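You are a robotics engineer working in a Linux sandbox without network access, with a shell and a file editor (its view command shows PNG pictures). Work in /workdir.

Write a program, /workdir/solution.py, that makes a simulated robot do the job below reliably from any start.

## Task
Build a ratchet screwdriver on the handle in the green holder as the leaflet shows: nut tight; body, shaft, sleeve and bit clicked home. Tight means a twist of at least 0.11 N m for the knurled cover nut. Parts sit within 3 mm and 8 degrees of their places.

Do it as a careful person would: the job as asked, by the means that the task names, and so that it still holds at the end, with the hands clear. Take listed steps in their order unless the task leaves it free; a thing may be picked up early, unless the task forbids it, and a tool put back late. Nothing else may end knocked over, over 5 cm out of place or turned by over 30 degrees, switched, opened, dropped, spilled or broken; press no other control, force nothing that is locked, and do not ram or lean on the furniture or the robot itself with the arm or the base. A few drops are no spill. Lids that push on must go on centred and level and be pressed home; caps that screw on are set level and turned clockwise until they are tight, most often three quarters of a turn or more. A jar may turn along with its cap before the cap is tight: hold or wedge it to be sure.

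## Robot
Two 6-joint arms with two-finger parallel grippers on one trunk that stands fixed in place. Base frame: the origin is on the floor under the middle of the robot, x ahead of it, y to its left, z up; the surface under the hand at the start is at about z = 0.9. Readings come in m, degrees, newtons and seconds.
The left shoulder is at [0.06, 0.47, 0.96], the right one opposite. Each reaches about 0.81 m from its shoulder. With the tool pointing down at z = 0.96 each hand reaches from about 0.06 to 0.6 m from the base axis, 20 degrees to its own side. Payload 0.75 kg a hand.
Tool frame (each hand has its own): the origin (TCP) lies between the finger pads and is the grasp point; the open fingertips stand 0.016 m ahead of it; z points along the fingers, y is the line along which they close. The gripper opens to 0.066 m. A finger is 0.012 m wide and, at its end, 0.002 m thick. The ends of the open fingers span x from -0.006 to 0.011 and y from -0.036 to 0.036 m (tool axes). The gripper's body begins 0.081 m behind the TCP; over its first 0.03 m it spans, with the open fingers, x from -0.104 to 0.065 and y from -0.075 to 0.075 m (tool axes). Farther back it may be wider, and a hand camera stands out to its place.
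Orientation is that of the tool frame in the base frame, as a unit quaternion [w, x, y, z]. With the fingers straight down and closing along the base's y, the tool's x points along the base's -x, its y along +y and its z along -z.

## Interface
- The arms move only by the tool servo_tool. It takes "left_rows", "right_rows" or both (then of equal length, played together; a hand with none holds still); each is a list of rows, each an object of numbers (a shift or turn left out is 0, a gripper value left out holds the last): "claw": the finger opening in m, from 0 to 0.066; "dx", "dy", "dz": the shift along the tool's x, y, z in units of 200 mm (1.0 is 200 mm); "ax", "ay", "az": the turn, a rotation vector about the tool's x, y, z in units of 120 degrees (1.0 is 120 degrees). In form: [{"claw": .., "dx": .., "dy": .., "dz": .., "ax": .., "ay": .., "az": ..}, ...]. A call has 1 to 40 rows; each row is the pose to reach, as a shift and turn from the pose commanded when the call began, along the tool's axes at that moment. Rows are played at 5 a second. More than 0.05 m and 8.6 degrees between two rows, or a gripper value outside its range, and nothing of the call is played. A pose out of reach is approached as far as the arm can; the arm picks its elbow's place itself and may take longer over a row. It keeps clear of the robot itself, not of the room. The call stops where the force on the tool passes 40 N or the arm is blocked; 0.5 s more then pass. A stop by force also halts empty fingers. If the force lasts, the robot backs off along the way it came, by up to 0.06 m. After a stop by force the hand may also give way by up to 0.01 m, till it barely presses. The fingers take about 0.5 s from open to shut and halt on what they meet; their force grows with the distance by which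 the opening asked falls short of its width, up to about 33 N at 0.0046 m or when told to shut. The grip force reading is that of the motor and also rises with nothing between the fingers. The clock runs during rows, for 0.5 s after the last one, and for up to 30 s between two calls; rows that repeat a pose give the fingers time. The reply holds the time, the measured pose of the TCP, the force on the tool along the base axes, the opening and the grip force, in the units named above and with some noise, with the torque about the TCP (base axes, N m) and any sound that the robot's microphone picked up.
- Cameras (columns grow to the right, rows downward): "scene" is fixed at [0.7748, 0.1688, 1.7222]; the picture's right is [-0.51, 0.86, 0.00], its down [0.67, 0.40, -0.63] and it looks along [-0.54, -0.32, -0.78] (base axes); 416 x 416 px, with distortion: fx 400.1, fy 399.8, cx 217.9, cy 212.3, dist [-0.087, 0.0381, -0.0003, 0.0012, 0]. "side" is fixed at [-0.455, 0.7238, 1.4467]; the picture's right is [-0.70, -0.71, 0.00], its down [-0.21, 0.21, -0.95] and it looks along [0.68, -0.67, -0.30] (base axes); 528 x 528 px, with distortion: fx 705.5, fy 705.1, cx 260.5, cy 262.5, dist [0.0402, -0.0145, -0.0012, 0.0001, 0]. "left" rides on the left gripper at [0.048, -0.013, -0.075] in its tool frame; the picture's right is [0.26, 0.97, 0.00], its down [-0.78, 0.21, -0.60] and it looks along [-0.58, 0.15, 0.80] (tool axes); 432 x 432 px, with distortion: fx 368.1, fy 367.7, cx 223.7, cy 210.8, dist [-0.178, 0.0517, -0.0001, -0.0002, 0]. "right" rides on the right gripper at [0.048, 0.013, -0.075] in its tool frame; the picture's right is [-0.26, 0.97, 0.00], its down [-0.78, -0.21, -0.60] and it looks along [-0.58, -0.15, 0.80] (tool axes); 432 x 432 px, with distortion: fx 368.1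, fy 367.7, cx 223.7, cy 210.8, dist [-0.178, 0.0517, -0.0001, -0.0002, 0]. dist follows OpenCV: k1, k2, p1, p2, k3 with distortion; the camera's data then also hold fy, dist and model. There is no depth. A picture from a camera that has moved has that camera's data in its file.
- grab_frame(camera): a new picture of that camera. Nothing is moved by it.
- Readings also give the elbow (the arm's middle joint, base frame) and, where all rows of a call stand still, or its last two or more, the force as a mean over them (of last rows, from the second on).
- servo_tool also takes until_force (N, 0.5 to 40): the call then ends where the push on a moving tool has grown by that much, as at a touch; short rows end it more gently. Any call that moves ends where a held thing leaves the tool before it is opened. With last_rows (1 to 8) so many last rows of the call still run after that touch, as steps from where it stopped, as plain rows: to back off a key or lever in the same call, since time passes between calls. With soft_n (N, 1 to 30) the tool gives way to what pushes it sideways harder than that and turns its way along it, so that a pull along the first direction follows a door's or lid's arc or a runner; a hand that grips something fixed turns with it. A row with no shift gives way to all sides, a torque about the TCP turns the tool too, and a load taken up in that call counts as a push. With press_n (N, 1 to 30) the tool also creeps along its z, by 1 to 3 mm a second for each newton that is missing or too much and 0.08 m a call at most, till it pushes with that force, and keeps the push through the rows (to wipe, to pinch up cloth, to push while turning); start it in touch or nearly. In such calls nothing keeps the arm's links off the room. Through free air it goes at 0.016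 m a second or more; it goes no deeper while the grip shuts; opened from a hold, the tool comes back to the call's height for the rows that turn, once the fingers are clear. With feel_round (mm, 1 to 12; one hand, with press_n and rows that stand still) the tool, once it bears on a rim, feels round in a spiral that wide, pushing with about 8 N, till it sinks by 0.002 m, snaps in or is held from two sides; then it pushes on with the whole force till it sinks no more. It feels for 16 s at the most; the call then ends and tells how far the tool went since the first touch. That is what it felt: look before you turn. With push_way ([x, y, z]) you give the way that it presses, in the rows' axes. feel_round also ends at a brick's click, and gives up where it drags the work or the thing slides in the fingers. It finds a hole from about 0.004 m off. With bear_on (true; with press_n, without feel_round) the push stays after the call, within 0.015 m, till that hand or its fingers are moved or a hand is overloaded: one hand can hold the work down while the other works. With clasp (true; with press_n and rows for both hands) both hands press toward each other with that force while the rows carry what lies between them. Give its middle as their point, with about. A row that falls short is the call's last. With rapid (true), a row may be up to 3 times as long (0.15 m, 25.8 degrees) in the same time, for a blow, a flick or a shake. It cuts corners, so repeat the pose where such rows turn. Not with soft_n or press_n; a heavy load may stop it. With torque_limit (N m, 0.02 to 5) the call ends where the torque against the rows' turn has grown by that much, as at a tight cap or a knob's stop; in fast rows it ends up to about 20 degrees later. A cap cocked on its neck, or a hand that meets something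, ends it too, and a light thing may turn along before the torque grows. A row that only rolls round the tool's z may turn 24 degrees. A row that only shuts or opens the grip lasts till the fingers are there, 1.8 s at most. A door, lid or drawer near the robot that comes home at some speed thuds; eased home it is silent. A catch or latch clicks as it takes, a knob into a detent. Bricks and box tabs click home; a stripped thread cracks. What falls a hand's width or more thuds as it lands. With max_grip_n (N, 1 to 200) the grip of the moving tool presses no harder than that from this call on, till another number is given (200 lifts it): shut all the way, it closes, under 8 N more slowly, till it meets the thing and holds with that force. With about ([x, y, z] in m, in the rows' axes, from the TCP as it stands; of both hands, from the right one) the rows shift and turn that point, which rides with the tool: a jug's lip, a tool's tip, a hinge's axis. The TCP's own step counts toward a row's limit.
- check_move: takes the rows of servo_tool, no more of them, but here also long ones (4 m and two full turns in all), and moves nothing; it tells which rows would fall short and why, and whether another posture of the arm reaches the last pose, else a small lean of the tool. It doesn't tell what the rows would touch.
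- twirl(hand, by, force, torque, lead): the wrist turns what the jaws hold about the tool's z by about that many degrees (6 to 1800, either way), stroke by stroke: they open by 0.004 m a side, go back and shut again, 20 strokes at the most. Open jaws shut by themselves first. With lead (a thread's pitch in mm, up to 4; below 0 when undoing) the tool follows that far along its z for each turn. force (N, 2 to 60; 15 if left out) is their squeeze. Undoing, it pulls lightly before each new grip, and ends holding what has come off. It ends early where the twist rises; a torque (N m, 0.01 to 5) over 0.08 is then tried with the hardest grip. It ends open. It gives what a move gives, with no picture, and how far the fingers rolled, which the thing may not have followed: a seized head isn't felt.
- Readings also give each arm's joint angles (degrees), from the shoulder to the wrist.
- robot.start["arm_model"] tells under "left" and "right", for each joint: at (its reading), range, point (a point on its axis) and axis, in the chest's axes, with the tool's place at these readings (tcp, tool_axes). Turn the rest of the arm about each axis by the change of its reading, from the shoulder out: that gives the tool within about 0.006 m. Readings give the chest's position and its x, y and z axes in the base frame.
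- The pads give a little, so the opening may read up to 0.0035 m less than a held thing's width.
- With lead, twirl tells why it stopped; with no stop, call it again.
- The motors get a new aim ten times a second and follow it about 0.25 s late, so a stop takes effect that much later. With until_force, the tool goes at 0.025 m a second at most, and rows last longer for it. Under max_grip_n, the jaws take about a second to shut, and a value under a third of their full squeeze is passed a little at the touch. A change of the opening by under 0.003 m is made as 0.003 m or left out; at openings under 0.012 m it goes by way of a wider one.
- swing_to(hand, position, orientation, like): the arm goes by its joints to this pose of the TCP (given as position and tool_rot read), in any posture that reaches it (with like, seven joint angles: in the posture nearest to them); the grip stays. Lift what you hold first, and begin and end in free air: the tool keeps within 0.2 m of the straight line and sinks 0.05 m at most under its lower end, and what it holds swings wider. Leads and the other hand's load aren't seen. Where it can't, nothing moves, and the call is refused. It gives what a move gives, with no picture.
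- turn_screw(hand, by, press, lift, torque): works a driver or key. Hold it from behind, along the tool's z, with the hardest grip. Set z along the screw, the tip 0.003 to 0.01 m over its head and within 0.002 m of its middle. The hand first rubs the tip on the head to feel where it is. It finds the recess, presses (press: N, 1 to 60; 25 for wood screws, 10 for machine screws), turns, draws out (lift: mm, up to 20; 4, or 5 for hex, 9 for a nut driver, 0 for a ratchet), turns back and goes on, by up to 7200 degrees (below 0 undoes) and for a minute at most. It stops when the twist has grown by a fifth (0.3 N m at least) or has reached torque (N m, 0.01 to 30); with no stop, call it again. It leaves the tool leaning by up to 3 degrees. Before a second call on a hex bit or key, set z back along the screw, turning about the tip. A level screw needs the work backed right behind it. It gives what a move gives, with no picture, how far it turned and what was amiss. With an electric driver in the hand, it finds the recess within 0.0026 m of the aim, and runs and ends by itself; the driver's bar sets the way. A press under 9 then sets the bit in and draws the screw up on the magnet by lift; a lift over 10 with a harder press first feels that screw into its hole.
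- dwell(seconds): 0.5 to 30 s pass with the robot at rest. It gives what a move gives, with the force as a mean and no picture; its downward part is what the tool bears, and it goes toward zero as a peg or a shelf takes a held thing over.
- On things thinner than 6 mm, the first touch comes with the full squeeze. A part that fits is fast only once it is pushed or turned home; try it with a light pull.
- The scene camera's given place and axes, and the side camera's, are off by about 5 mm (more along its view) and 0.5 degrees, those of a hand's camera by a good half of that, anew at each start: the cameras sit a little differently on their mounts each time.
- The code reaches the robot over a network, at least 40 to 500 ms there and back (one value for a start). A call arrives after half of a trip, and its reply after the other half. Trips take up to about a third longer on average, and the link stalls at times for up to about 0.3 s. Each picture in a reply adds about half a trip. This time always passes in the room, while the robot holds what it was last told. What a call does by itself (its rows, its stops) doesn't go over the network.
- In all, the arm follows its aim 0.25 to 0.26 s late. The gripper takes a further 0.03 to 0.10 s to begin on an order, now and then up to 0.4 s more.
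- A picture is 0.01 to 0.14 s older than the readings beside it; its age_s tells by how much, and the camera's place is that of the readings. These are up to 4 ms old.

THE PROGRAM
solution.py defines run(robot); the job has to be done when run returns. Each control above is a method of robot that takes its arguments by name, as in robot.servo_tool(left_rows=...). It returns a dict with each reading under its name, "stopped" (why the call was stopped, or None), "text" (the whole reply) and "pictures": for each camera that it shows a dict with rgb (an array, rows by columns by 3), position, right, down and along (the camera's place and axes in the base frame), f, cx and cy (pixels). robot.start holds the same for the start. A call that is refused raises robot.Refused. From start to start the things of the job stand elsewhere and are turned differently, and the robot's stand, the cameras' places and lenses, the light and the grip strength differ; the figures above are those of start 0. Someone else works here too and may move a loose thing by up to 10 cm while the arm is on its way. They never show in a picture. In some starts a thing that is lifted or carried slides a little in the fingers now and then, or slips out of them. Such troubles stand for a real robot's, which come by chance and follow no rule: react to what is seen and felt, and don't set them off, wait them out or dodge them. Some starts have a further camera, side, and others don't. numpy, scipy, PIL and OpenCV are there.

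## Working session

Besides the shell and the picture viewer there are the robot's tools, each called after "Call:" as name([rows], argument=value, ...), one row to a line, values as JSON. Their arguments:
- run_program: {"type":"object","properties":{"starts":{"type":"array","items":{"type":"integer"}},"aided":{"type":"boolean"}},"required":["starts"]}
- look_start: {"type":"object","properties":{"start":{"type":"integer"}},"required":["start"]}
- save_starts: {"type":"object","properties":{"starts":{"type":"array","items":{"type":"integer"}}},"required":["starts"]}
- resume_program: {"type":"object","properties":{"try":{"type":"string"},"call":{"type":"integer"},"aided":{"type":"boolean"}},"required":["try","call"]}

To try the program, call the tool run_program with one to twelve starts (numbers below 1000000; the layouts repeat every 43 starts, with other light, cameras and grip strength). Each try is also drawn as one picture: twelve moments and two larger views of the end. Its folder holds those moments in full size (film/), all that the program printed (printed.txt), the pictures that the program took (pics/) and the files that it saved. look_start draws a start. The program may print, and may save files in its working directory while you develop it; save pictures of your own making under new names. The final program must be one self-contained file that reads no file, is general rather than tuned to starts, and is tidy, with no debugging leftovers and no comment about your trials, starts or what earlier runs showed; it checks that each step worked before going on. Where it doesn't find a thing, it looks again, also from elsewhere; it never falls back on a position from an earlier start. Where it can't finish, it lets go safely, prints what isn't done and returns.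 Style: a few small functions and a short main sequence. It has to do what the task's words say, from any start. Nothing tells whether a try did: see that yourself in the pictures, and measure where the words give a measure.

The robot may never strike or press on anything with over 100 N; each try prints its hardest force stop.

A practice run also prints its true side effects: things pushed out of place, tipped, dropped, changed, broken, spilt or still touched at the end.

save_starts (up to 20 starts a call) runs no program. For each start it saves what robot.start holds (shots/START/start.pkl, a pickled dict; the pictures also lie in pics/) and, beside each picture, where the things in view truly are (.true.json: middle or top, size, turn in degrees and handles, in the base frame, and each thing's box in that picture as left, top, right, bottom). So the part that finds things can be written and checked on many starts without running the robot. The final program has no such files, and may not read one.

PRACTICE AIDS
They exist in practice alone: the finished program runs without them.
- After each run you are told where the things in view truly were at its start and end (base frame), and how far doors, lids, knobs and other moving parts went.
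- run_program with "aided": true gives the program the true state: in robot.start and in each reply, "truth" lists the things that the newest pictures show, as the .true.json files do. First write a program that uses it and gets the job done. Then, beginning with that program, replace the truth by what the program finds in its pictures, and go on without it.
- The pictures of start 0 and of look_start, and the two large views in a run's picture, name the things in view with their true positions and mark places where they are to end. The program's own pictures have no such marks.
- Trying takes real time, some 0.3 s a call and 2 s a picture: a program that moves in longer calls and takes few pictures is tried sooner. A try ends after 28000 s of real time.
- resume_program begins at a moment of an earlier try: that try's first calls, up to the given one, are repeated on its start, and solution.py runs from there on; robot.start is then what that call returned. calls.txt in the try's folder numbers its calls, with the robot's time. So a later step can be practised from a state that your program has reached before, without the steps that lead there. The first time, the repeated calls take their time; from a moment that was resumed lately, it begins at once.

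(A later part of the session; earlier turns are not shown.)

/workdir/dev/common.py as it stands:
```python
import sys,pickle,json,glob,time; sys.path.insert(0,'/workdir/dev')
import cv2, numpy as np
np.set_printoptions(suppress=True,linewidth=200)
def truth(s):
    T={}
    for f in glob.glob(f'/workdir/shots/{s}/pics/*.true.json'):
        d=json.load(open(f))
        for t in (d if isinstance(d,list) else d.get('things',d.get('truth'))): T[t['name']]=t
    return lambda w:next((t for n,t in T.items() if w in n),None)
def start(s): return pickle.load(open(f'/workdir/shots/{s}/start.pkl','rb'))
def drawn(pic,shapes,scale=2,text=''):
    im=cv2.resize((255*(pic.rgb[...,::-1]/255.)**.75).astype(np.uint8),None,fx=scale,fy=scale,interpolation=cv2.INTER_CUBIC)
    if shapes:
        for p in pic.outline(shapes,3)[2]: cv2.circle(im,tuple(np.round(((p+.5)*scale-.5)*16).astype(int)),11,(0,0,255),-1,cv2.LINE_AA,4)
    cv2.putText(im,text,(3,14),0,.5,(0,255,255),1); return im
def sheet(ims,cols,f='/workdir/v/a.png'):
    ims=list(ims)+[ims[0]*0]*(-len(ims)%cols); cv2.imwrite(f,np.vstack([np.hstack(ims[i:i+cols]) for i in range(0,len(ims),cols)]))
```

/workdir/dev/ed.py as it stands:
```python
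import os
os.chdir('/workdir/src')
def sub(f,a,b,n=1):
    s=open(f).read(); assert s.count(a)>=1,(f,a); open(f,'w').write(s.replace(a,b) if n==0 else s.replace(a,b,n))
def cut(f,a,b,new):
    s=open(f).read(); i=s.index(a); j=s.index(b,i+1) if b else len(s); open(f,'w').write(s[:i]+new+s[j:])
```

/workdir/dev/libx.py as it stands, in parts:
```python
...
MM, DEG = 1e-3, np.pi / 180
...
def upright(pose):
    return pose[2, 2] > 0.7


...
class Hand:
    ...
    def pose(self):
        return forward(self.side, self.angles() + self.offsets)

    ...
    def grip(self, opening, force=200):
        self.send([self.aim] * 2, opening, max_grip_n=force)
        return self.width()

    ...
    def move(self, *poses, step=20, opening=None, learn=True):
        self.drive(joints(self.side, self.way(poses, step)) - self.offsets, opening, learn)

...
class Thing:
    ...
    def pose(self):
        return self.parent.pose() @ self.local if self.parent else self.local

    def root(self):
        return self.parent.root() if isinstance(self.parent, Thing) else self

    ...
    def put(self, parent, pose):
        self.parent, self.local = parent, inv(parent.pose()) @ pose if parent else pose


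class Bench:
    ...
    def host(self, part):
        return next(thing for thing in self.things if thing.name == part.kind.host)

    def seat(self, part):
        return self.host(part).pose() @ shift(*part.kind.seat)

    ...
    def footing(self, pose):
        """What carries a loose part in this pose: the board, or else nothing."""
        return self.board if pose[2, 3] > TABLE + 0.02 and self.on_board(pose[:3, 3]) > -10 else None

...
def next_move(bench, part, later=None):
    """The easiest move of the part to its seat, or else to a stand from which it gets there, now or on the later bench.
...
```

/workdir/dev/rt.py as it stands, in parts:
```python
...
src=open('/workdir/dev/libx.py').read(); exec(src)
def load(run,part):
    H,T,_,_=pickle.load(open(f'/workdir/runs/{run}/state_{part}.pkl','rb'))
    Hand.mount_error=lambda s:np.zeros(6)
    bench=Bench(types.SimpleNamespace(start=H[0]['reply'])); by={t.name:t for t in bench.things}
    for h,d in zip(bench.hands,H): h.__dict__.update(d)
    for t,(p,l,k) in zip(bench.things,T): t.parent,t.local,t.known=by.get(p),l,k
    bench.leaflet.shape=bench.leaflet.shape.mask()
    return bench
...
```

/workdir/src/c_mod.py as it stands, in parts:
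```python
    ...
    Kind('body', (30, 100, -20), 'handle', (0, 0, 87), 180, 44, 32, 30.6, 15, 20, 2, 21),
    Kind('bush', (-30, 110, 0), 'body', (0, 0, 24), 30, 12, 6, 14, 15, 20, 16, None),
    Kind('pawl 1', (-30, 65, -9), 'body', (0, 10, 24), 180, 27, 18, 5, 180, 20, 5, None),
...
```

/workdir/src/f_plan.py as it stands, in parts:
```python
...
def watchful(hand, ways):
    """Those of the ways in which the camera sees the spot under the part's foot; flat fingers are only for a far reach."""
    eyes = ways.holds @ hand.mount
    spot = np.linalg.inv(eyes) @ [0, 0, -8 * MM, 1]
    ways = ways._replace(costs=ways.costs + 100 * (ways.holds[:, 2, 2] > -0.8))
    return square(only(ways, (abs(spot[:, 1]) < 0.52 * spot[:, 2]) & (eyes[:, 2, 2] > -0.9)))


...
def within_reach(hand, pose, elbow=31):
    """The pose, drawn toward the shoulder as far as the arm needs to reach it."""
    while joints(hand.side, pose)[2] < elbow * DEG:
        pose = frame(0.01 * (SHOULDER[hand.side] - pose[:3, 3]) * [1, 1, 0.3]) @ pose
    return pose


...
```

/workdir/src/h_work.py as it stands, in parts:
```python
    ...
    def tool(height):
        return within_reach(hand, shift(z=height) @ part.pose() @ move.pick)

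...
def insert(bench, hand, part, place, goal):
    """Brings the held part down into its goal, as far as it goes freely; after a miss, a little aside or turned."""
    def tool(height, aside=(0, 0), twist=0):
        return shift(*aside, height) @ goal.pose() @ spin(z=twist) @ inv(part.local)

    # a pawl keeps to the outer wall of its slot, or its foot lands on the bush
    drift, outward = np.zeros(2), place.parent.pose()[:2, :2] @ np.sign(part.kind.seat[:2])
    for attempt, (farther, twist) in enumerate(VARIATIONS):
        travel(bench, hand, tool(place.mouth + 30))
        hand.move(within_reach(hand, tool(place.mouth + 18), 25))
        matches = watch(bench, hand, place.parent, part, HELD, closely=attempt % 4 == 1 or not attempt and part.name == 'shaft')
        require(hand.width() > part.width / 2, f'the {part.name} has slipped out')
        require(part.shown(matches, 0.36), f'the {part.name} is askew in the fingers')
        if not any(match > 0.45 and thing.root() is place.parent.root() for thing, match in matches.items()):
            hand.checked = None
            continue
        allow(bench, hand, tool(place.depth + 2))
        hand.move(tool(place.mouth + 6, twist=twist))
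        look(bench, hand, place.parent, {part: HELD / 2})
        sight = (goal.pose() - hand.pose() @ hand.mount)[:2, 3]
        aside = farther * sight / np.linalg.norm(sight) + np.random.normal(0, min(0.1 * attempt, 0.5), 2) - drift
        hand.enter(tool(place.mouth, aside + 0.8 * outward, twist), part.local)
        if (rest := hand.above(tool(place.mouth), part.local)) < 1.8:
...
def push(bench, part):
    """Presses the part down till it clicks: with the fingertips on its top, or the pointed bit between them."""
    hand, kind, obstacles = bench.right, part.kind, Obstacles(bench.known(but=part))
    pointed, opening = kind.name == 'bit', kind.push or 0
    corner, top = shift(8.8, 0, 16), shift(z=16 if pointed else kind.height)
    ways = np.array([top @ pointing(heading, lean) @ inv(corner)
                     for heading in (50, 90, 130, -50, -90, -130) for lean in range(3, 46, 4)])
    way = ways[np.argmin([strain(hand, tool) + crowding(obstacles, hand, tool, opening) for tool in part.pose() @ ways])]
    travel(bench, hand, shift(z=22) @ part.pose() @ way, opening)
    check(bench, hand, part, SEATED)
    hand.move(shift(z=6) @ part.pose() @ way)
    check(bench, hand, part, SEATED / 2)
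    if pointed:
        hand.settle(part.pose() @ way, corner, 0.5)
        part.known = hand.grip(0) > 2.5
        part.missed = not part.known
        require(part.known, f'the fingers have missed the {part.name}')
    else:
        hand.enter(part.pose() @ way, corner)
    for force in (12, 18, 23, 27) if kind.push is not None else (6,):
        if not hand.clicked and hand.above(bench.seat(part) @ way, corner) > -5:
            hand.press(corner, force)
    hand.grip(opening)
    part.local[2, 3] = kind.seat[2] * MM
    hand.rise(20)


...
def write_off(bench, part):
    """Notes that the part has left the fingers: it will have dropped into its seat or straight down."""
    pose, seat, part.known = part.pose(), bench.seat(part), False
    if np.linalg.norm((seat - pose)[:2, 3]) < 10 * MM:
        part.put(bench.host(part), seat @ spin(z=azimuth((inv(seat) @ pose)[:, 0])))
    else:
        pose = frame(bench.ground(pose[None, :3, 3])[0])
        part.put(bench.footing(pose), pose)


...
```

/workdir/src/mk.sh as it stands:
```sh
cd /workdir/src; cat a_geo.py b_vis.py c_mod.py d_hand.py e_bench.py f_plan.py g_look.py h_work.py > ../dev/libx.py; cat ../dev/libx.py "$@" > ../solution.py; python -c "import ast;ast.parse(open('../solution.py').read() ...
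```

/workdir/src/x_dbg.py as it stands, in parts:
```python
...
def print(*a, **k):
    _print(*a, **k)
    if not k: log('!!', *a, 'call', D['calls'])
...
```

```bash
cd /workdir/src; cp -r /workdir/src /workdir/bak/src_049; PYTHONPATH=../dev python - <<'E'
from ed import *
sub('f_plan.py', "ways.costs + 100 * (ways.holds[:, 2, 2] > -0.8)", "ways.costs + 250 * (ways.holds[:, 2, 2] > -0.8)")
sub('c_mod.py', "30, 12, 6, 14, 15, 20, 16, None)", "30, 12, 7.2, 14, 15, 20, 16, None)")
sub('h_work.py', """    pose, seat, part.known = part.pose(), bench.seat(part), False
""", """    pose, seat, part.known, part.missed = part.pose(), bench.seat(part), False, part.parent.thudded
""")
sub('h_work.py', "part.known = hand.grip(0) > 2.5\n", "part.known = 2.5 < hand.grip(0) < kind.width + 3\n")
sub('h_work.py', """        hand.move(within_reach(hand, tool(place.mouth + 18), 25))
""", """        hand.move(within_reach(hand, tool(place.mouth + 18, np.random.normal(0, 5 * blind, 2)), 25))
""")
sub('h_work.py', """        if not any(match > 0.45 and thing.root() is place.parent.root() for thing, match in matches.items()):
""", """        if blind := not any(match > 0.45 and thing.root() is place.parent.root() for thing, match in matches.items()):
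""")
sub('h_work.py', "drift, outward = np.zeros(2), place", "drift, blind, outward = np.zeros(2), False, place")
E
sh mk.sh x_dbg.py; cat ../dev/rt.py; cat ../dev/pl2.py
```

```text
from common import *
import types
src=open('/workdir/dev/libx.py').read(); exec(src)
def load(run,part):
    H,T,_,_=pickle.load(open(f'/workdir/runs/{run}/state_{part}.pkl','rb'))
    Hand.mount_error=lambda s:np.zeros(6)
    bench=Bench(types.SimpleNamespace(start=H[0]['reply'])); by={t.name:t for t in bench.things}
    for h,d in zip(bench.hands,H): h.__dict__.update(d)
    for t,(p,l,k) in zip(bench.things,T): t.parent,t.local,t.known=by.get(p),l,k
    bench.leaflet.shape=bench.leaflet.shape.mask()
    return bench
if __name__=='__main__':
    b=load('031_start4','bit'); b.parts[-1].known=False; ob=Obstacles(b.known()); h=b.right
    S=pickle.load(open('/workdir/runs/031_start4/shots.pkl','rb')); p0=[s for s in S if s[0]==136][0][3]
    print(p0[:3,3],(joints('right',p0)/DEG).round())
    h.pose=lambda:p0
    pts=apply(frame([.329,-.123,.903])@spin(z=159)@spin(y=90),SHAPES['bit'].skin)
    for k in range(6):
        _,tool=vantage(b,pts,.16,ob,[h]); w=h.way(route(h,tool,66,ob,None),20); q=joints('right',w)/DEG
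        print(tool[:3,3].round(3),q[-1].round(),'min',q.min(0).round(),'max',q.max(0).round(),'step',abs(np.diff(q,axis=0)).max(0).round())
    d=json.load(open('/workdir/shots/4/pics/000_scene.true.json'))
    for t in (d if isinstance(d,list) else d.get('things',d.get('truth'))):
        if 'leaf' in t['name'] or 'board' in t['name'] or 'bit' in t['name']: print(t)
from pl import *
import os
def desc(m,src):
    lean=lambda t:np.arccos(-t[2,2])/DEG*np.sign(-t[2,0])
    return f"{m.hand.side[0].upper()}{m.cost:.0f}/{lean(src@m.pick):.0f}"+(f">{lean(m.target@m.hold):.0f}" if src[2,2]<.7 else '')+('' if m.place.mouth else ('b' if m.target[2,3]>.92 else 't')+('' if upright(m.target) else '_'))+('E' if abs(m.hold[2,1])>.7 else '')+('S' if abs(m.hold-m.pick).max()>1e-6 else '')
def chain(b,p):
    out=[]
    for k in range(5):
        m=next_move(b,p)
        if not m.hand: out.append('NONE'); break
        out.append(desc(m,p.pose())); p.put(m.place.parent or b.footing(m.target),m.target)
        if p.parent is b.host(p): break
    p.parent,p.local=b.host(p),shift(*p.kind.seat)
    return ','.join(out)
def early(b):
    p=b.parts[-1]; later=b.finished(p); late=next_move(later,p)
    if late.cost<250: return 'late%.0f'%late.cost
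    m=next_move(b,p,later)
    if m.cost+RELAY>late.cost: return 'late%.0f/%.0f'%(late.cost,m.cost)
    d='%.0f:'%late.cost+desc(m,p.pose()); p.put(b.footing(m.target),m.target); return d
if __name__=='__main__':
  for s in map(int,sys.argv[2:]):
    if s not in LAY or LAY[s]['board'] is None or LAY[s]['bit'] is None: continue
    b=make(s); t0=time.time(); setbit(b,s,int(os.environ.get("FLIP",0))); e=early(b)
    if sys.argv[1]=='bit':
        for p in b.parts[:-1]: p.parent,p.local=b.host(p),shift(*p.kind.seat)
    line=[chain(b,p) for p in (b.parts[-1:] if sys.argv[1]=='bit' else b.parts)]
    print(s,' '.join(line[:-1]),'|',e,line[-1],'%.0fs'%(time.time()-t0),flush=True)
```

```bash
cd /workdir/dev; sed -i 's/if late.cost<250/if late.cost<=200/; s/if m.cost+RELAY>late.cost:/if not m.hand or m.cost>=late.cost+20:/' pl2.py; cat > t_bit.py <<'E'
from rt import *
import sys
def desc(m,src):
    lean=lambda t:np.arccos(-t[2,2])/DEG*np.sign(-t[2,0])
    return f"{m.hand.side[0].upper()}{m.cost:.0f}/{lean(src@m.pick):.0f}>{lean(m.target@m.hold):.0f}"+('' if m.place.mouth else ('b' if m.target[2,3]>.92 else 't')+('' if upright(m.target) else '_'))
for run in sys.argv[1:]:
    b=load(run,'bit'); p=b.parts[-1]; out=[]; t0=time.time()
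    for k in range(5):
        m=next_move(b,p)
        if not m.hand: out.append('NONE'); break
        out.append(desc(m,p.pose())); p.put(m.place.parent or b.footing(m.target),m.target)
        if p.parent is b.host(p): break
    print(run,out,'%.0fs'%(time.time()-t0),flush=True)
E
(python t_bit.py 049_start76 049_start64 049_start71 > /tmp/a.txt 2>&1 &) ; timeout 560 python pl2.py bit 0 2 5 8 11 14 17 21 28 37 2>&1 | cut -c1-120; cat /tmp/a.txt
```

```text
0  | 242:R227/0>0t_E R122/45>-45b,R12/20 32s
2  | late160 R160/-29>65b,R4/10 25s
5  | 281:L300/-25>-25b_ L138/-45>45t,R40/30 23s
8  | late199 R199/10>10t_,L132/45>-45b,R27/30 32s
11  | 226:R204/-5>-5b_ L114/-45>45b,R14/20 26s
14  | 219:R226/21>21b_ L113/45>-45b,R12/20 24s
17  | late124 L124/45>-45b,R14/20 22s
21  | late178 L178/10>10b_,L112/-45>45b,R11/20 33s
28  | late178 R178/0>0t_,L114/45>-45b,R10/20 29s
37  | 482:L502/45>45t_ R163/45>-45b,R42/35 21s
049_start76 ['L181/40>-50b', 'R66/35>35'] 14s
049_start64 ['L178/10>9b_', 'L112/-45>45b', 'R10/20>20'] 24s
049_start71 ['R178/0>-1t_', 'L114/45>-45b', 'R10/20>20'] 21s
```

Call:
run_program(starts=[119,88,91,93,94,96,97,99,100,107,114,123])

```text
start 119: the program ran to its end; ended at 3496 s after 1445 calls; force stops 0; side effects: none; picture: runs/050_start119/film.png
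truly, at the start (base frame, m): small bronze bush middle [0.403, 0.299, 0.931], turned -86.0 degrees; steel pawl middle [0.407, 0.254, 0.929], turned -86.0 degrees; steel pawl middle [0.41, 0.209, 0.929], turned -86.0 degrees; ratchet gear middle [0.469, 0.233, 0.932], turned -86.0 degrees; fluted selector collar middle [0.476, 0.136, 0.932], turned -86.0 degrees; rod magnet middle [0.414, 0.164, 0.928], turned -86.0 degrees; ratchet body middle [0.464, 0.293, 0.927], turned -86.0 degrees; knurled cover nut middle [0.48, 0.078, 0.934], turned -86.0 degrees; screwdriver shaft middle [0.472, 0.183, 0.95], turned -86.0 degrees; bit holder sleeve middle [0.417, 0.119, 0.94], turned -86.0 degrees; new cross-head bit middle [0.381, -0.011, 0.903], turned -86.0 degrees; deep nineteen millimetre socket middle [0.424, -0.481, 0.938], turned -99.0 degrees; short twelve millimetre socket middle [0.363, -0.539, 0.919], turned -96.0 degrees; short nineteen millimetre socket middle [0.363, -0.6, 0.919], turned -94.0 degrees; short twenty-two millimetre socket middle [0.435, -0.538, 0.919], turned -98.0 degrees; deep twenty-four millimetre socket middle [0.499, -0.481, 0.938], turned -79.0 degrees
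truly, at the end (base frame, m): small bronze bush middle [0.423, -0.07, 1.025], turned -131.0 degrees; steel pawl middle [0.423, -0.06, 1.033], turned 90.0 degrees; steel pawl middle [0.423, -0.08, 1.033], turned 89.0 degrees; ratchet gear middle [0.423, -0.07, 1.038], turned -113.0 degrees; fluted selector collar middle [0.423, -0.07, 1.026], turned -88.0 degrees; rod magnet middle [0.423, -0.07, 1.113], turned -126.0 degrees; ratchet body middle [0.423, -0.07, 1.017], turned -90.0 degrees; knurled cover nut middle [0.423, -0.07, 1.042], turned -104.0 degrees; screwdriver shaft middle [0.423, -0.07, 1.078], turned -114.0 degrees; bit holder sleeve middle [0.423, -0.07, 1.118], turned -92.0 degrees; new cross-head bit middle [0.423, -0.07, 1.132], turned 88.0 degrees; deep nineteen millimetre socket middle [0.424, -0.481, 0.938], turned -99.0 degrees; short twelve millimetre socket middle [0.363, -0.539, 0.919], turned -96.0 degrees; short nineteen millimetre socket middle [0.363, -0.6, 0.919], turned -94.0 degrees; short twenty-two millimetre socket middle [0.435, -0.538, 0.919], turned -98.0 degrees; deep twenty-four millimetre socket middle [0.499, -0.481, 0.938], turned -79.0 degrees
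the shaft is not where it was
the magnet does not go in

start 88: the program ran to its end; ended at 1649 s after 766 calls; force stops 0; side effects: none; picture: runs/050_start88/film.png
truly, at the start (base frame, m): small bronze bush middle [0.387, 0.071, 0.931], turned -83.0 degrees; steel pawl middle [0.392, 0.026, 0.929], turned -83.0 degrees; steel pawl middle [0.397, -0.019, 0.929], turned -83.0 degrees; ratchet gear middle [0.455, 0.008, 0.932], turned -83.0 degrees; fluted selector collar middle [0.466, -0.089, 0.932], turned -83.0 degrees; ratchet body middle [0.448, 0.068, 0.927], turned -83.0 degrees; knurled cover nut middle [0.473, -0.147, 0.934], turned -83.0 degrees; screwdriver shaft middle [0.46, -0.042, 0.95], turned -83.0 degrees; bit holder sleeve middle [0.408, -0.108, 0.94], turned -83.0 degrees; new cross-head bit middle [0.484, -0.278, 0.903], turned 162.0 degrees; bare screwdriver handle middle [0.423, -0.32, 0.962], turned -90.0 degrees; beige parts board middle [0.43, -0.035, 0.912], turned -83.0 degrees; screwdriver leaflet middle [0.64, -0.35, 1.033], turned -90.0 degrees
truly, at the end (base frame, m): small bronze bush middle [0.423, -0.32, 1.025], turned -154.0 degrees; steel pawl middle [0.423, -0.31, 1.033], turned -90.0 degrees; steel pawl middle [0.423, -0.33, 1.033], turned -90.0 degrees; ratchet gear middle [0.423, -0.32, 1.038], turned -98.0 degrees; fluted selector collar middle [0.423, -0.32, 1.026], turned -90.0 degrees; ratchet body middle [0.423, -0.32, 1.017], turned -90.0 degrees; knurled cover nut middle [0.423, -0.32, 1.042], turned -107.0 degrees; screwdriver shaft middle [0.423, -0.32, 1.078], turned -98.0 degrees; bit holder sleeve middle [0.423, -0.32, 1.118], turned -94.0 degrees; new cross-head bit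 middle [0.423, -0.32, 1.132], turned 27.0 degrees; bare screwdriver handle middle [0.423, -0.32, 0.962], turned -90.0 degrees; deep nineteen millimetre socket middle [0.424, -0.731, 0.938], turned -99.0 degrees; screwdriver leaflet middle [0.64, -0.35, 1.033], turned -90.0 degrees; deep twenty-four millimetre socket middle [0.499, -0.731, 0.938], turned -79.0 degrees; short twelve millimetre socket middle [0.363, -0.789, 0.919], turned -96.0 degrees
the gear is not where it was
the hand can not get there as it holds the part

start 91: the program ran to its end; ended at 1995 s after 925 calls; force stops 0; side effects: none; picture: runs/050_start91/film.png
truly, at the start (base frame, m): small bronze bush middle [0.361, 0.263, 0.931], turned -92.0 degrees; steel pawl middle [0.359, 0.218, 0.929], turned -92.0 degrees; steel pawl middle [0.357, 0.173, 0.929], turned -92.0 degrees; ratchet gear middle [0.418, 0.19, 0.932], turned -92.0 degrees; fluted selector collar middle [0.414, 0.093, 0.932], turned -92.0 degrees; rod magnet middle [0.356, 0.128, 0.928], turned -92.0 degrees; ratchet body middle [0.42, 0.25, 0.927], turned -92.0 degrees; knurled cover nut middle [0.412, 0.035, 0.934], turned -92.0 degrees; screwdriver shaft middle [0.416, 0.14, 0.95], turned -92.0 degrees; bit holder sleeve middle [0.354, 0.083, 0.94], turned -92.0 degrees; deep nineteen millimetre socket middle [0.424, -0.531, 0.938], turned -99.0 degrees; short twelve millimetre socket middle [0.363, -0.589, 0.919], turned -96.0 degrees; short twenty-two millimetre socket middle [0.435, -0.588, 0.919], turned -98.0 degrees; short nineteen millimetre socket middle [0.363, -0.65, 0.919], turned -94.0 degrees; deep twenty-four millimetre socket middle [0.499, -0.531, 0.938], turned -79.0 degrees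; beige parts board middle [0.387, 0.152, 0.912], turned -92.0 degrees
truly, at the end (base frame, m): small bronze bush middle [0.423, -0.12, 1.025], turned -152.0 degrees; steel pawl middle [0.423, -0.11, 1.033], turned 88.0 degrees; steel pawl middle [0.423, -0.13, 1.033], turned 88.0 degrees; ratchet gear middle [0.423, -0.12, 1.038], turned -88.0 degrees; fluted selector collar middle [0.423, -0.12, 1.026], turned -94.0 degrees; rod magnet middle [0.423, -0.12, 1.113], turned -120.0 degrees; ratchet body middle [0.423, -0.12, 1.017], turned -92.0 degrees; knurled cover nut middle [0.423, -0.12, 1.042], turned -98.0 degrees; screwdriver shaft middle [0.423, -0.12, 1.078], turned -149.0 degrees; bit holder sleeve middle [0.423, -0.12, 1.118], turned -92.0 degrees; new cross-head bit middle [0.423, -0.12, 1.132], turned 88.0 degrees; deep nineteen millimetre socket middle [0.424, -0.531, 0.938], turned -99.0 degrees; short twelve millimetre socket middle [0.363, -0.589, 0.919], turned -96.0 degrees; short twenty-two millimetre socket middle [0.435, -0.588, 0.919], turned -98.0 degrees; short nineteen millimetre socket middle [0.363, -0.65, 0.919], turned -94.0 degrees; deep twenty-four millimetre socket middle [0.499, -0.531, 0.938], turned -79.0 degrees
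the bit is not where it was
the nut is not where it was

start 93: the program ran to its end; ended at 1911 s after 832 calls; force stops 0; side effects: none; picture: runs/050_start93/film.png
truly, at the start (base frame, m): small bronze bush middle [0.431, 0.185, 0.931], turned -94.0 degrees; steel pawl middle [0.428, 0.141, 0.929], turned -94.0 degrees; steel pawl middle [0.425, 0.096, 0.929], turned -94.0 degrees; ratchet gear middle [0.486, 0.111, 0.932], turned -94.0 degrees; fluted selector collar middle [0.479, 0.014, 0.932], turned -94.0 degrees; rod magnet middle [0.421, 0.051, 0.928], turned -94.0 degrees; ratchet body middle [0.49, 0.171, 0.927], turned -94.0 degrees; knurled cover nut middle [0.475, -0.044, 0.934], turned -94.0 degrees; screwdriver shaft middle [0.482, 0.061, 0.95], turned -94.0 degrees; bit holder sleeve middle [0.418, 0.006, 0.94], turned -94.0 degrees; new cross-head bit middle [0.322, -0.066, 0.903], turned 0.0 degrees; bare screwdriver handle middle [0.423, -0.22, 0.962], turned -90.0 degrees; beige parts board middle [0.453, 0.074, 0.912], turned -94.0 degrees; screwdriver leaflet middle [0.636, -0.298, 1.033], turned -90.0 degrees
truly, at the end (base frame, m): small bronze bush middle [0.423, -0.22, 1.025], turned -71.0 degrees; steel pawl middle [0.423, -0.21, 1.033], turned 90.0 degrees; steel pawl middle [0.423, -0.23, 1.033], turned 91.0 degrees; ratchet gear middle [0.423, -0.22, 1.038], turned -144.0 degrees; fluted selector collar middle [0.423, -0.22, 1.026], turned -92.0 degrees; rod magnet middle [0.423, -0.22, 1.113], turned -118.0 degrees; ratchet body middle [0.423, -0.22, 1.017], turned -91.0 degrees; knurled cover nut middle [0.423, -0.22, 1.042], turned -137.0 degrees; screwdriver shaft middle [0.423, -0.22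, 1.078], turned -84.0 degrees; bit holder sleeve middle [0.423, -0.22, 1.118], turned -91.0 degrees; new cross-head bit middle [0.423, -0.22, 1.132], turned 91.0 degrees; deep nineteen millimetre socket middle [0.424, -0.631, 0.938], turned -99.0 degrees; bare screwdriver handle middle [0.423, -0.22, 0.962], turned -91.0 degrees; short twelve millimetre socket middle [0.363, -0.689, 0.919], turned -96.0 degrees; deep twenty-four millimetre socket middle [0.499, -0.631, 0.938], turned -79.0 degrees; short twenty-two millimetre socket middle [0.435, -0.688, 0.919], turned -98.0 degrees
the bush is not where it was

start 94: the program ran to its end; ended at 1915 s after 875 calls; force stops 0; side effects: none; picture: runs/050_start94/film.png
truly, at the start (base frame, m): small bronze bush middle [0.41, 0.228, 0.931], turned -87.0 degrees; steel pawl middle [0.412, 0.183, 0.929], turned -87.0 degrees; steel pawl middle [0.415, 0.138, 0.929], turned -87.0 degrees; ratchet gear middle [0.474, 0.162, 0.932], turned -87.0 degrees; fluted selector collar middle [0.479, 0.064, 0.932], turned -87.0 degrees; rod magnet middle [0.418, 0.093, 0.928], turned -87.0 degrees; ratchet body middle [0.47, 0.222, 0.927], turned -87.0 degrees; knurled cover nut middle [0.483, 0.006, 0.934], turned -87.0 degrees; screwdriver shaft middle [0.477, 0.112, 0.95], turned -87.0 degrees; bit holder sleeve middle [0.42, 0.049, 0.94], turned -87.0 degrees; new cross-head bit middle [0.409, -0.1, 0.903], turned 61.0 degrees; deep nineteen millimetre socket middle [0.424, -0.581, 0.938], turned -99.0 degrees; short twelve millimetre socket middle [0.363, -0.639, 0.919], turned -96.0 degrees; beige parts board middle [0.446, 0.12, 0.912], turned -87.0 degrees; deep twenty-four millimetre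 socket middle [0.499, -0.581, 0.938], turned -79.0 degrees; short twenty-two millimetre socket middle [0.435, -0.638, 0.919], turned -98.0 degrees
truly, at the end (base frame, m): small bronze bush middle [0.423, -0.17, 1.025], turned -109.0 degrees; steel pawl middle [0.423, -0.16, 1.033], turned 89.0 degrees; steel pawl middle [0.423, -0.18, 1.033], turned 90.0 degrees; ratchet gear middle [0.423, -0.17, 1.038], turned -151.0 degrees; fluted selector collar middle [0.423, -0.17, 1.026], turned -89.0 degrees; rod magnet middle [0.422, -0.17, 1.113], turned -125.0 degrees; ratchet body middle [0.423, -0.17, 1.017], turned -91.0 degrees; knurled cover nut middle [0.423, -0.17, 1.042], turned -107.0 degrees; screwdriver shaft middle [0.423, -0.17, 1.078], turned -91.0 degrees; bit holder sleeve middle [0.423, -0.17, 1.118], turned -93.0 degrees; new cross-head bit middle [0.423, -0.17, 1.132], turned -92.0 degrees; deep nineteen millimetre socket middle [0.424, -0.581, 0.938], turned -99.0 degrees; short twelve millimetre socket middle [0.363, -0.639, 0.919], turned -96.0 degrees; deep twenty-four millimetre socket middle [0.499, -0.581, 0.938], turned -79.0 degrees; short twenty-two millimetre socket middle [0.435, -0.638, 0.919], turned -98.0 degrees; short nineteen millimetre socket middle [0.363, -0.7, 0.919], turned -94.0 degrees

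start 96: the program ran to its end; ended at 2728 s after 1029 calls; force stops 0; side effects: none; picture: runs/050_start96/film.png
truly, at the start (base frame, m): small bronze bush middle [0.378, 0.283, 0.931], turned -90.0 degrees; steel pawl middle [0.378, 0.238, 0.929], turned -90.0 degrees; steel pawl middle [0.378, 0.193, 0.929], turned -90.0 degrees; ratchet gear middle [0.438, 0.213, 0.932], turned -90.0 degrees; fluted selector collar middle [0.437, 0.115, 0.932], turned -90.0 degrees; rod magnet middle [0.377, 0.148, 0.928], turned -90.0 degrees; ratchet body middle [0.438, 0.273, 0.927], turned -90.0 degrees; knurled cover nut middle [0.437, 0.057, 0.934], turned -90.0 degrees; screwdriver shaft middle [0.438, 0.163, 0.95], turned -90.0 degrees; bit holder sleeve middle [0.377, 0.103, 0.94], turned -90.0 degrees; new cross-head bit middle [0.479, 0.138, 0.903], turned 179.0 degrees; deep nineteen millimetre socket middle [0.424, -0.531, 0.938], turned -99.0 degrees; short twelve millimetre socket middle [0.363, -0.589, 0.919], turned -96.0 degrees; beige parts board middle [0.408, 0.173, 0.912], turned -90.0 degrees; short twenty-two millimetre socket middle [0.435, -0.588, 0.919], turned -98.0 degrees; short nineteen millimetre socket middle [0.363, -0.65, 0.919], turned -94.0 degrees
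truly, at the end (base frame, m): small bronze bush middle [0.423, -0.12, 1.025], turned -152.0 degrees; steel pawl middle [0.423, -0.11, 1.033], turned 91.0 degrees; steel pawl middle [0.423, -0.13, 1.033], turned 90.0 degrees; ratchet gear middle [0.423, -0.12, 1.038], turned -95.0 degrees; fluted selector collar middle [0.423, -0.12, 1.026], turned -90.0 degrees; ratchet body middle [0.423, -0.12, 1.017], turned -90.0 degrees; knurled cover nut middle [0.423, -0.12, 1.042], turned -90.0 degrees; screwdriver shaft middle [0.423, -0.12, 1.078], turned -95.0 degrees; bit holder sleeve middle [0.423, -0.12, 1.118], turned -98.0 degrees; new cross-head bit middle [0.423, -0.12, 1.132], turned 80.0 degrees; deep nineteen millimetre socket middle [0.424, -0.531, 0.938], turned -99.0 degrees; short twelve millimetre socket middle [0.363, -0.589, 0.919], turned -96.0 degrees; short twenty-two millimetre socket middle [0.435, -0.588, 0.919], turned -98.0 degrees; short nineteen millimetre socket middle [0.363, -0.65, 0.919], turned -94.0 degrees; deep twenty-four millimetre socket middle [0.499, -0.531, 0.938], turned -79.0 degrees; deep seventeen millimetre socket middle [0.502, -0.589, 0.938], turned -78.0 degrees
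the bit is not to be seen
the bit is not to be seen

start 97: the program ran to its end; ended at 1704 s after 767 calls; force stops 0; side effects: none; picture: runs/050_start97/film.png
truly, at the start (base frame, m): small bronze bush middle [0.39, 0.162, 0.931], turned -90.0 degrees; steel pawl middle [0.39, 0.117, 0.929], turned -90.0 degrees; steel pawl middle [0.39, 0.072, 0.929], turned -90.0 degrees; ratchet gear middle [0.45, 0.092, 0.932], turned -90.0 degrees; fluted selector collar middle [0.449, -0.006, 0.932], turned -90.0 degrees; rod magnet middle [0.39, 0.027, 0.928], turned -90.0 degrees; ratchet body middle [0.45, 0.152, 0.927], turned -90.0 degrees; knurled cover nut middle [0.449, -0.064, 0.934], turned -90.0 degrees; screwdriver shaft middle [0.45, 0.042, 0.95], turned -90.0 degrees; bit holder sleeve middle [0.389, -0.018, 0.94], turned -90.0 degrees; new cross-head bit middle [0.466, -0.156, 0.903], turned 138.0 degrees; bare screwdriver handle middle [0.423, -0.22, 0.962], turned -90.0 degrees; beige parts board middle [0.42, 0.052, 0.912], turned -90.0 degrees; screwdriver leaflet middle [0.622, -0.247, 1.033], turned -91.0 degrees
truly, at the end (base frame, m): small bronze bush middle [0.423, -0.22, 1.025], turned -61.0 degrees; steel pawl middle [0.423, -0.21, 1.033], turned 89.0 degrees; steel pawl middle [0.423, -0.23, 1.033], turned 88.0 degrees; ratchet gear middle [0.423, -0.22, 1.038], turned -150.0 degrees; fluted selector collar middle [0.423, -0.22, 1.026], turned -93.0 degrees; rod magnet middle [0.423, -0.22, 1.113], turned -126.0 degrees; ratchet body middle [0.423, -0.22, 1.017], turned -91.0 degrees; knurled cover nut middle [0.423, -0.22, 1.042], turned -173.0 degrees; screwdriver shaft middle [0.423, -0.22, 1.078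], turned -90.0 degrees; bit holder sleeve middle [0.423, -0.22, 1.118], turned -91.0 degrees; new cross-head bit middle [0.423, -0.22, 1.132], turned 30.0 degrees; deep nineteen millimetre socket middle [0.424, -0.631, 0.938], turned -99.0 degrees; bare screwdriver handle middle [0.423, -0.22, 0.962], turned -91.0 degrees; short twelve millimetre socket middle [0.363, -0.689, 0.919], turned -96.0 degrees; deep twenty-four millimetre socket middle [0.499, -0.631, 0.938], turned -79.0 degrees; short twenty-two millimetre socket middle [0.435, -0.688, 0.919], turned -98.0 degrees

start 99: the program ran to its end; ended at 1866 s after 871 calls; force stops 0; side effects: none; picture: runs/050_start99/film.png
truly, at the start (base frame, m): small bronze bush middle [0.34, 0.223, 0.931], turned -86.0 degrees; steel pawl middle [0.343, 0.178, 0.929], turned -86.0 degrees; steel pawl middle [0.346, 0.133, 0.929], turned -86.0 degrees; ratchet gear middle [0.405, 0.157, 0.932], turned -86.0 degrees; fluted selector collar middle [0.412, 0.059, 0.932], turned -86.0 degrees; rod magnet middle [0.35, 0.088, 0.928], turned -86.0 degrees; ratchet body middle [0.4, 0.217, 0.927], turned -86.0 degrees; knurled cover nut middle [0.416, 0.002, 0.934], turned -86.0 degrees; screwdriver shaft middle [0.408, 0.107, 0.95], turned -86.0 degrees; bit holder sleeve middle [0.353, 0.043, 0.94], turned -86.0 degrees; new cross-head bit middle [0.273, 0.029, 0.903], turned 25.0 degrees; deep nineteen millimetre socket middle [0.374, -0.581, 0.938], turned -99.0 degrees; short twelve millimetre socket middle [0.313, -0.639, 0.919], turned -96.0 degrees; deep twenty-four millimetre socket middle [0.449, -0.581, 0.938], turned -79.0 degrees; short twenty-two millimetre socket middle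 [0.385, -0.638, 0.919], turned -98.0 degrees; beige parts board middle [0.378, 0.115, 0.912], turned -86.0 degrees
truly, at the end (base frame, m): small bronze bush middle [0.373, -0.17, 1.025], turned -122.0 degrees; steel pawl middle [0.373, -0.16, 1.033], turned 87.0 degrees; steel pawl middle [0.373, -0.18, 1.033], turned 87.0 degrees; ratchet gear middle [0.373, -0.17, 1.038], turned -154.0 degrees; fluted selector collar middle [0.373, -0.17, 1.026], turned -93.0 degrees; ratchet body middle [0.373, -0.17, 1.017], turned -93.0 degrees; knurled cover nut middle [0.373, -0.17, 1.042], turned -109.0 degrees; screwdriver shaft middle [0.373, -0.17, 1.078], turned -93.0 degrees; bit holder sleeve middle [0.373, -0.17, 1.118], turned -92.0 degrees; new cross-head bit middle [0.373, -0.17, 1.132], turned 85.0 degrees; deep nineteen millimetre socket middle [0.374, -0.581, 0.938], turned -99.0 degrees; short twelve millimetre socket middle [0.313, -0.639, 0.919], turned -96.0 degrees; deep twenty-four millimetre socket middle [0.449, -0.581, 0.938], turned -79.0 degrees; short twenty-two millimetre socket middle [0.385, -0.638, 0.919], turned -98.0 degrees; deep seventeen millimetre socket middle [0.452, -0.639, 0.938], turned -78.0 degrees; short nineteen millimetre socket middle [0.313, -0.7, 0.919], turned -94.0 degrees
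stopped in row 11 (right hand): the held thing left the tool; the commanded pose is now the measured one

start 100: the program ran to its end; ended at 1677 s after 790 calls; force stops 0; side effects: none; picture: runs/050_start100/film.png
truly, at the start (base frame, m): small bronze bush middle [0.388, 0.137, 0.931], turned -97.0 degrees; steel pawl middle [0.382, 0.093, 0.929], turned -97.0 degrees; steel pawl middle [0.377, 0.048, 0.929], turned -97.0 degrees; ratchet gear middle [0.439, 0.06, 0.932], turned -97.0 degrees; fluted selector collar middle [0.427, -0.037, 0.932], turned -97.0 degrees; rod magnet middle [0.371, 0.003, 0.928], turned -97.0 degrees; ratchet body middle [0.446, 0.12, 0.927], turned -97.0 degrees; knurled cover nut middle [0.419, -0.094, 0.934], turned -97.0 degrees; screwdriver shaft middle [0.432, 0.011, 0.95], turned -97.0 degrees; bit holder sleeve middle [0.365, -0.041, 0.94], turned -97.0 degrees; new cross-head bit middle [0.513, -0.087, 0.903], turned -173.0 degrees; bare screwdriver handle middle [0.423, -0.22, 0.962], turned -90.0 degrees; beige parts board middle [0.404, 0.024, 0.912], turned -97.0 degrees; screwdriver leaflet middle [0.64, -0.25, 1.033], turned -90.0 degrees
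truly, at the end (base frame, m): small bronze bush middle [0.423, -0.22, 1.025], turned -105.0 degrees; steel pawl middle [0.424, -0.21, 1.033], turned 89.0 degrees; steel pawl middle [0.423, -0.23, 1.033], turned 89.0 degrees; ratchet gear middle [0.423, -0.22, 1.038], turned -88.0 degrees; fluted selector collar middle [0.423, -0.22, 1.026], turned -91.0 degrees; rod magnet middle [0.424, -0.22, 1.113], turned -124.0 degrees; ratchet body middle [0.423, -0.22, 1.017], turned -91.0 degrees; knurled cover nut middle [0.423, -0.22, 1.042], turned 120.0 degrees; screwdriver shaft middle [0.423, -0.22, 1.078], turned -88.0 degrees; bit holder sleeve middle [0.423, -0.22, 1.118], turned -90.0 degrees; new cross-head bit middle [0.424, -0.22, 1.132], turned 32.0 degrees; deep nineteen millimetre socket middle [0.424, -0.631, 0.938], turned -99.0 degrees; bare screwdriver handle middle [0.423, -0.22, 0.962], turned -91.0 degrees; short twelve millimetre socket middle [0.363, -0.689, 0.919], turned -96.0 degrees; deep twenty-four millimetre socket middle [0.499, -0.631, 0.938], turned -79.0 degrees; short twenty-two millimetre socket middle [0.435, -0.688, 0.919], turned -98.0 degrees

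start 107: the program ran to its end; ended at 1783 s after 826 calls; force stops 0; side effects: none; picture: runs/050_start107/film.png
truly, at the start (base frame, m): small bronze bush middle [0.366, 0.201, 0.931], turned -93.0 degrees; steel pawl middle [0.364, 0.156, 0.929], turned -93.0 degrees; steel pawl middle [0.362, 0.111, 0.929], turned -93.0 degrees; ratchet gear middle [0.423, 0.129, 0.932], turned -93.0 degrees; fluted selector collar middle [0.418, 0.031, 0.932], turned -93.0 degrees; rod magnet middle [0.36, 0.066, 0.928], turned -93.0 degrees; ratchet body middle [0.426, 0.188, 0.927], turned -93.0 degrees; knurled cover nut middle [0.416, -0.027, 0.934], turned -93.0 degrees; screwdriver shaft middle [0.421, 0.079, 0.95], turned -93.0 degrees; bit holder sleeve middle [0.358, 0.021, 0.94], turned -93.0 degrees; new cross-head bit middle [0.279, -0.034, 0.903], turned 37.0 degrees; deep nineteen millimetre socket middle [0.374, -0.581, 0.938], turned -99.0 degrees; beige parts board middle [0.391, 0.09, 0.912], turned -93.0 degrees; deep twenty-four millimetre socket middle [0.449, -0.581, 0.938], turned -79.0 degrees; short twelve millimetre socket middle [0.313, -0.639, 0.919], turned -96.0 degrees; short twenty-two millimetre socket middle [0.385, -0.638, 0.919], turned -98.0 degrees
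truly, at the end (base frame, m): small bronze bush middle [0.373, -0.171, 1.025], turned -121.0 degrees; steel pawl middle [0.373, -0.16, 1.033], turned 90.0 degrees; steel pawl middle [0.373, -0.18, 1.033], turned 90.0 degrees; ratchet gear middle [0.373, -0.17, 1.038], turned -148.0 degrees; fluted selector collar middle [0.373, -0.171, 1.026], turned -92.0 degrees; rod magnet middle [0.373, -0.171, 1.113], turned -122.0 degrees; ratchet body middle [0.373, -0.17, 1.017], turned -90.0 degrees; knurled cover nut middle [0.373, -0.17, 1.042], turned -155.0 degrees; screwdriver shaft middle [0.373, -0.17, 1.078], turned -88.0 degrees; bit holder sleeve middle [0.373, -0.17, 1.118], turned -91.0 degrees; new cross-head bit middle [0.373, -0.17, 1.132], turned 91.0 degrees; deep nineteen millimetre socket middle [0.374, -0.581, 0.938], turned -99.0 degrees; short twelve millimetre socket middle [0.313, -0.639, 0.919], turned -96.0 degrees; deep twenty-four millimetre socket middle [0.449, -0.581, 0.938], turned -79.0 degrees; short twenty-two millimetre socket middle [0.385, -0.638, 0.919], turned -98.0 degrees; deep seventeen millimetre socket middle [0.452, -0.639, 0.938], turned -78.0 degrees

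start 114: the program ran to its end; ended at 1727 s after 825 calls; force stops 0; side effects: none; picture: runs/050_start114/film.png
truly, at the start (base frame, m): small bronze bush middle [0.373, 0.204, 0.931], turned -97.0 degrees; steel pawl middle [0.367, 0.16, 0.929], turned -97.0 degrees; steel pawl middle [0.362, 0.115, 0.929], turned -97.0 degrees; ratchet gear middle [0.424, 0.128, 0.932], turned -97.0 degrees; fluted selector collar middle [0.413, 0.03, 0.932], turned -97.0 degrees; rod magnet middle [0.357, 0.07, 0.928], turned -97.0 degrees; ratchet body middle [0.431, 0.187, 0.927], turned -97.0 degrees; knurled cover nut middle [0.406, -0.027, 0.934], turned -97.0 degrees; screwdriver shaft middle [0.418, 0.078, 0.95], turned -97.0 degrees; bit holder sleeve middle [0.352, 0.025, 0.94], turned -97.0 degrees; new cross-head bit middle [0.313, -0.085, 0.903], turned -20.0 degrees; deep nineteen millimetre socket middle [0.374, -0.581, 0.938], turned -99.0 degrees; beige parts board middle [0.39, 0.092, 0.912], turned -97.0 degrees; deep twenty-four millimetre socket middle [0.449, -0.581, 0.938], turned -79.0 degrees; short twelve millimetre socket middle [0.313, -0.639, 0.919], turned -96.0 degrees; short twenty-two millimetre socket middle [0.385, -0.638, 0.919], turned -98.0 degrees
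truly, at the end (base frame, m): small bronze bush middle [0.373, -0.17, 1.025], turned -153.0 degrees; steel pawl middle [0.373, -0.16, 1.033], turned 89.0 degrees; steel pawl middle [0.373, -0.18, 1.033], turned 89.0 degrees; ratchet gear middle [0.373, -0.17, 1.038], turned -150.0 degrees; fluted selector collar middle [0.373, -0.17, 1.026], turned -91.0 degrees; ratchet body middle [0.373, -0.17, 1.017], turned -91.0 degrees; knurled cover nut middle [0.373, -0.17, 1.042], turned -122.0 degrees; screwdriver shaft middle [0.373, -0.17, 1.078], turned -90.0 degrees; bit holder sleeve middle [0.373, -0.17, 1.118], turned -90.0 degrees; new cross-head bit middle [0.373, -0.17, 1.132], turned 32.0 degrees; deep nineteen millimetre socket middle [0.374, -0.581, 0.938], turned -99.0 degrees; short twelve millimetre socket middle [0.313, -0.639, 0.919], turned -96.0 degrees; deep twenty-four millimetre socket middle [0.449, -0.581, 0.938], turned -79.0 degrees; short twenty-two millimetre socket middle [0.385, -0.638, 0.919], turned -98.0 degrees; deep seventeen millimetre socket middle [0.452, -0.639, 0.938], turned -78.0 degrees; short nineteen millimetre socket middle [0.313, -0.7, 0.919], turned -94.0 degrees

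start 123: the program ran to its end; ended at 2088 s after 973 calls; force stops 0; side effects: none; picture: runs/050_start123/film.png
truly, at the start (base frame, m): small bronze bush middle [0.421, 0.263, 0.931], turned -96.0 degrees; steel pawl middle [0.416, 0.218, 0.929], turned -96.0 degrees; steel pawl middle [0.412, 0.173, 0.929], turned -96.0 degrees; ratchet gear middle [0.474, 0.187, 0.932], turned -96.0 degrees; fluted selector collar middle [0.464, 0.09, 0.932], turned -96.0 degrees; rod magnet middle [0.408, 0.129, 0.928], turned -96.0 degrees; ratchet body middle [0.479, 0.247, 0.927], turned -96.0 degrees; knurled cover nut middle [0.459, 0.032, 0.934], turned -96.0 degrees; screwdriver shaft middle [0.469, 0.138, 0.95], turned -96.0 degrees; bit holder sleeve middle [0.403, 0.084, 0.94], turned -96.0 degrees; deep nineteen millimetre socket middle [0.474, -0.531, 0.938], turned -99.0 degrees; short twelve millimetre socket middle [0.413, -0.589, 0.919], turned -96.0 degrees; beige parts board middle [0.44, 0.151, 0.912], turned -96.0 degrees; short nineteen millimetre socket middle [0.413, -0.65, 0.919], turned -94.0 degrees; short twenty-two millimetre socket middle [0.485, -0.588, 0.919], turned -98.0 degrees; deep twenty-four millimetre socket middle [0.549, -0.531, 0.938], turned -79.0 degrees
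truly, at the end (base frame, m): small bronze bush middle [0.473, -0.12, 1.025], turned -120.0 degrees; steel pawl middle [0.473, -0.109, 1.033], turned 91.0 degrees; steel pawl middle [0.473, -0.129, 1.033], turned 91.0 degrees; ratchet gear middle [0.473, -0.119, 1.038], turned -102.0 degrees; fluted selector collar middle [0.474, -0.12, 1.026], turned -90.0 degrees; rod magnet middle [0.473, -0.119, 1.113], turned -131.0 degrees; ratchet body middle [0.473, -0.12, 1.017], turned -90.0 degrees; knurled cover nut middle [0.473, -0.12, 1.042], turned -122.0 degrees; screwdriver shaft middle [0.473, -0.119, 1.078], turned -162.0 degrees; bit holder sleeve middle [0.473, -0.119, 1.118], turned -102.0 degrees; new cross-head bit middle [0.473, -0.119, 1.132], turned 78.0 degrees; deep nineteen millimetre socket middle [0.474, -0.531, 0.938], turned -99.0 degrees; short twelve millimetre socket middle [0.413, -0.589, 0.919], turned -96.0 degrees; short nineteen millimetre socket middle [0.413, -0.65, 0.919], turned -94.0 degrees; short twenty-two millimetre socket middle [0.485, -0.588, 0.919], turned -98.0 degrees; deep twenty-four millimetre socket middle [0.549, -0.531, 0.938], turned -79.0 degrees
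the shaft is not where it was
the hands find no way to take the bit to its place
```

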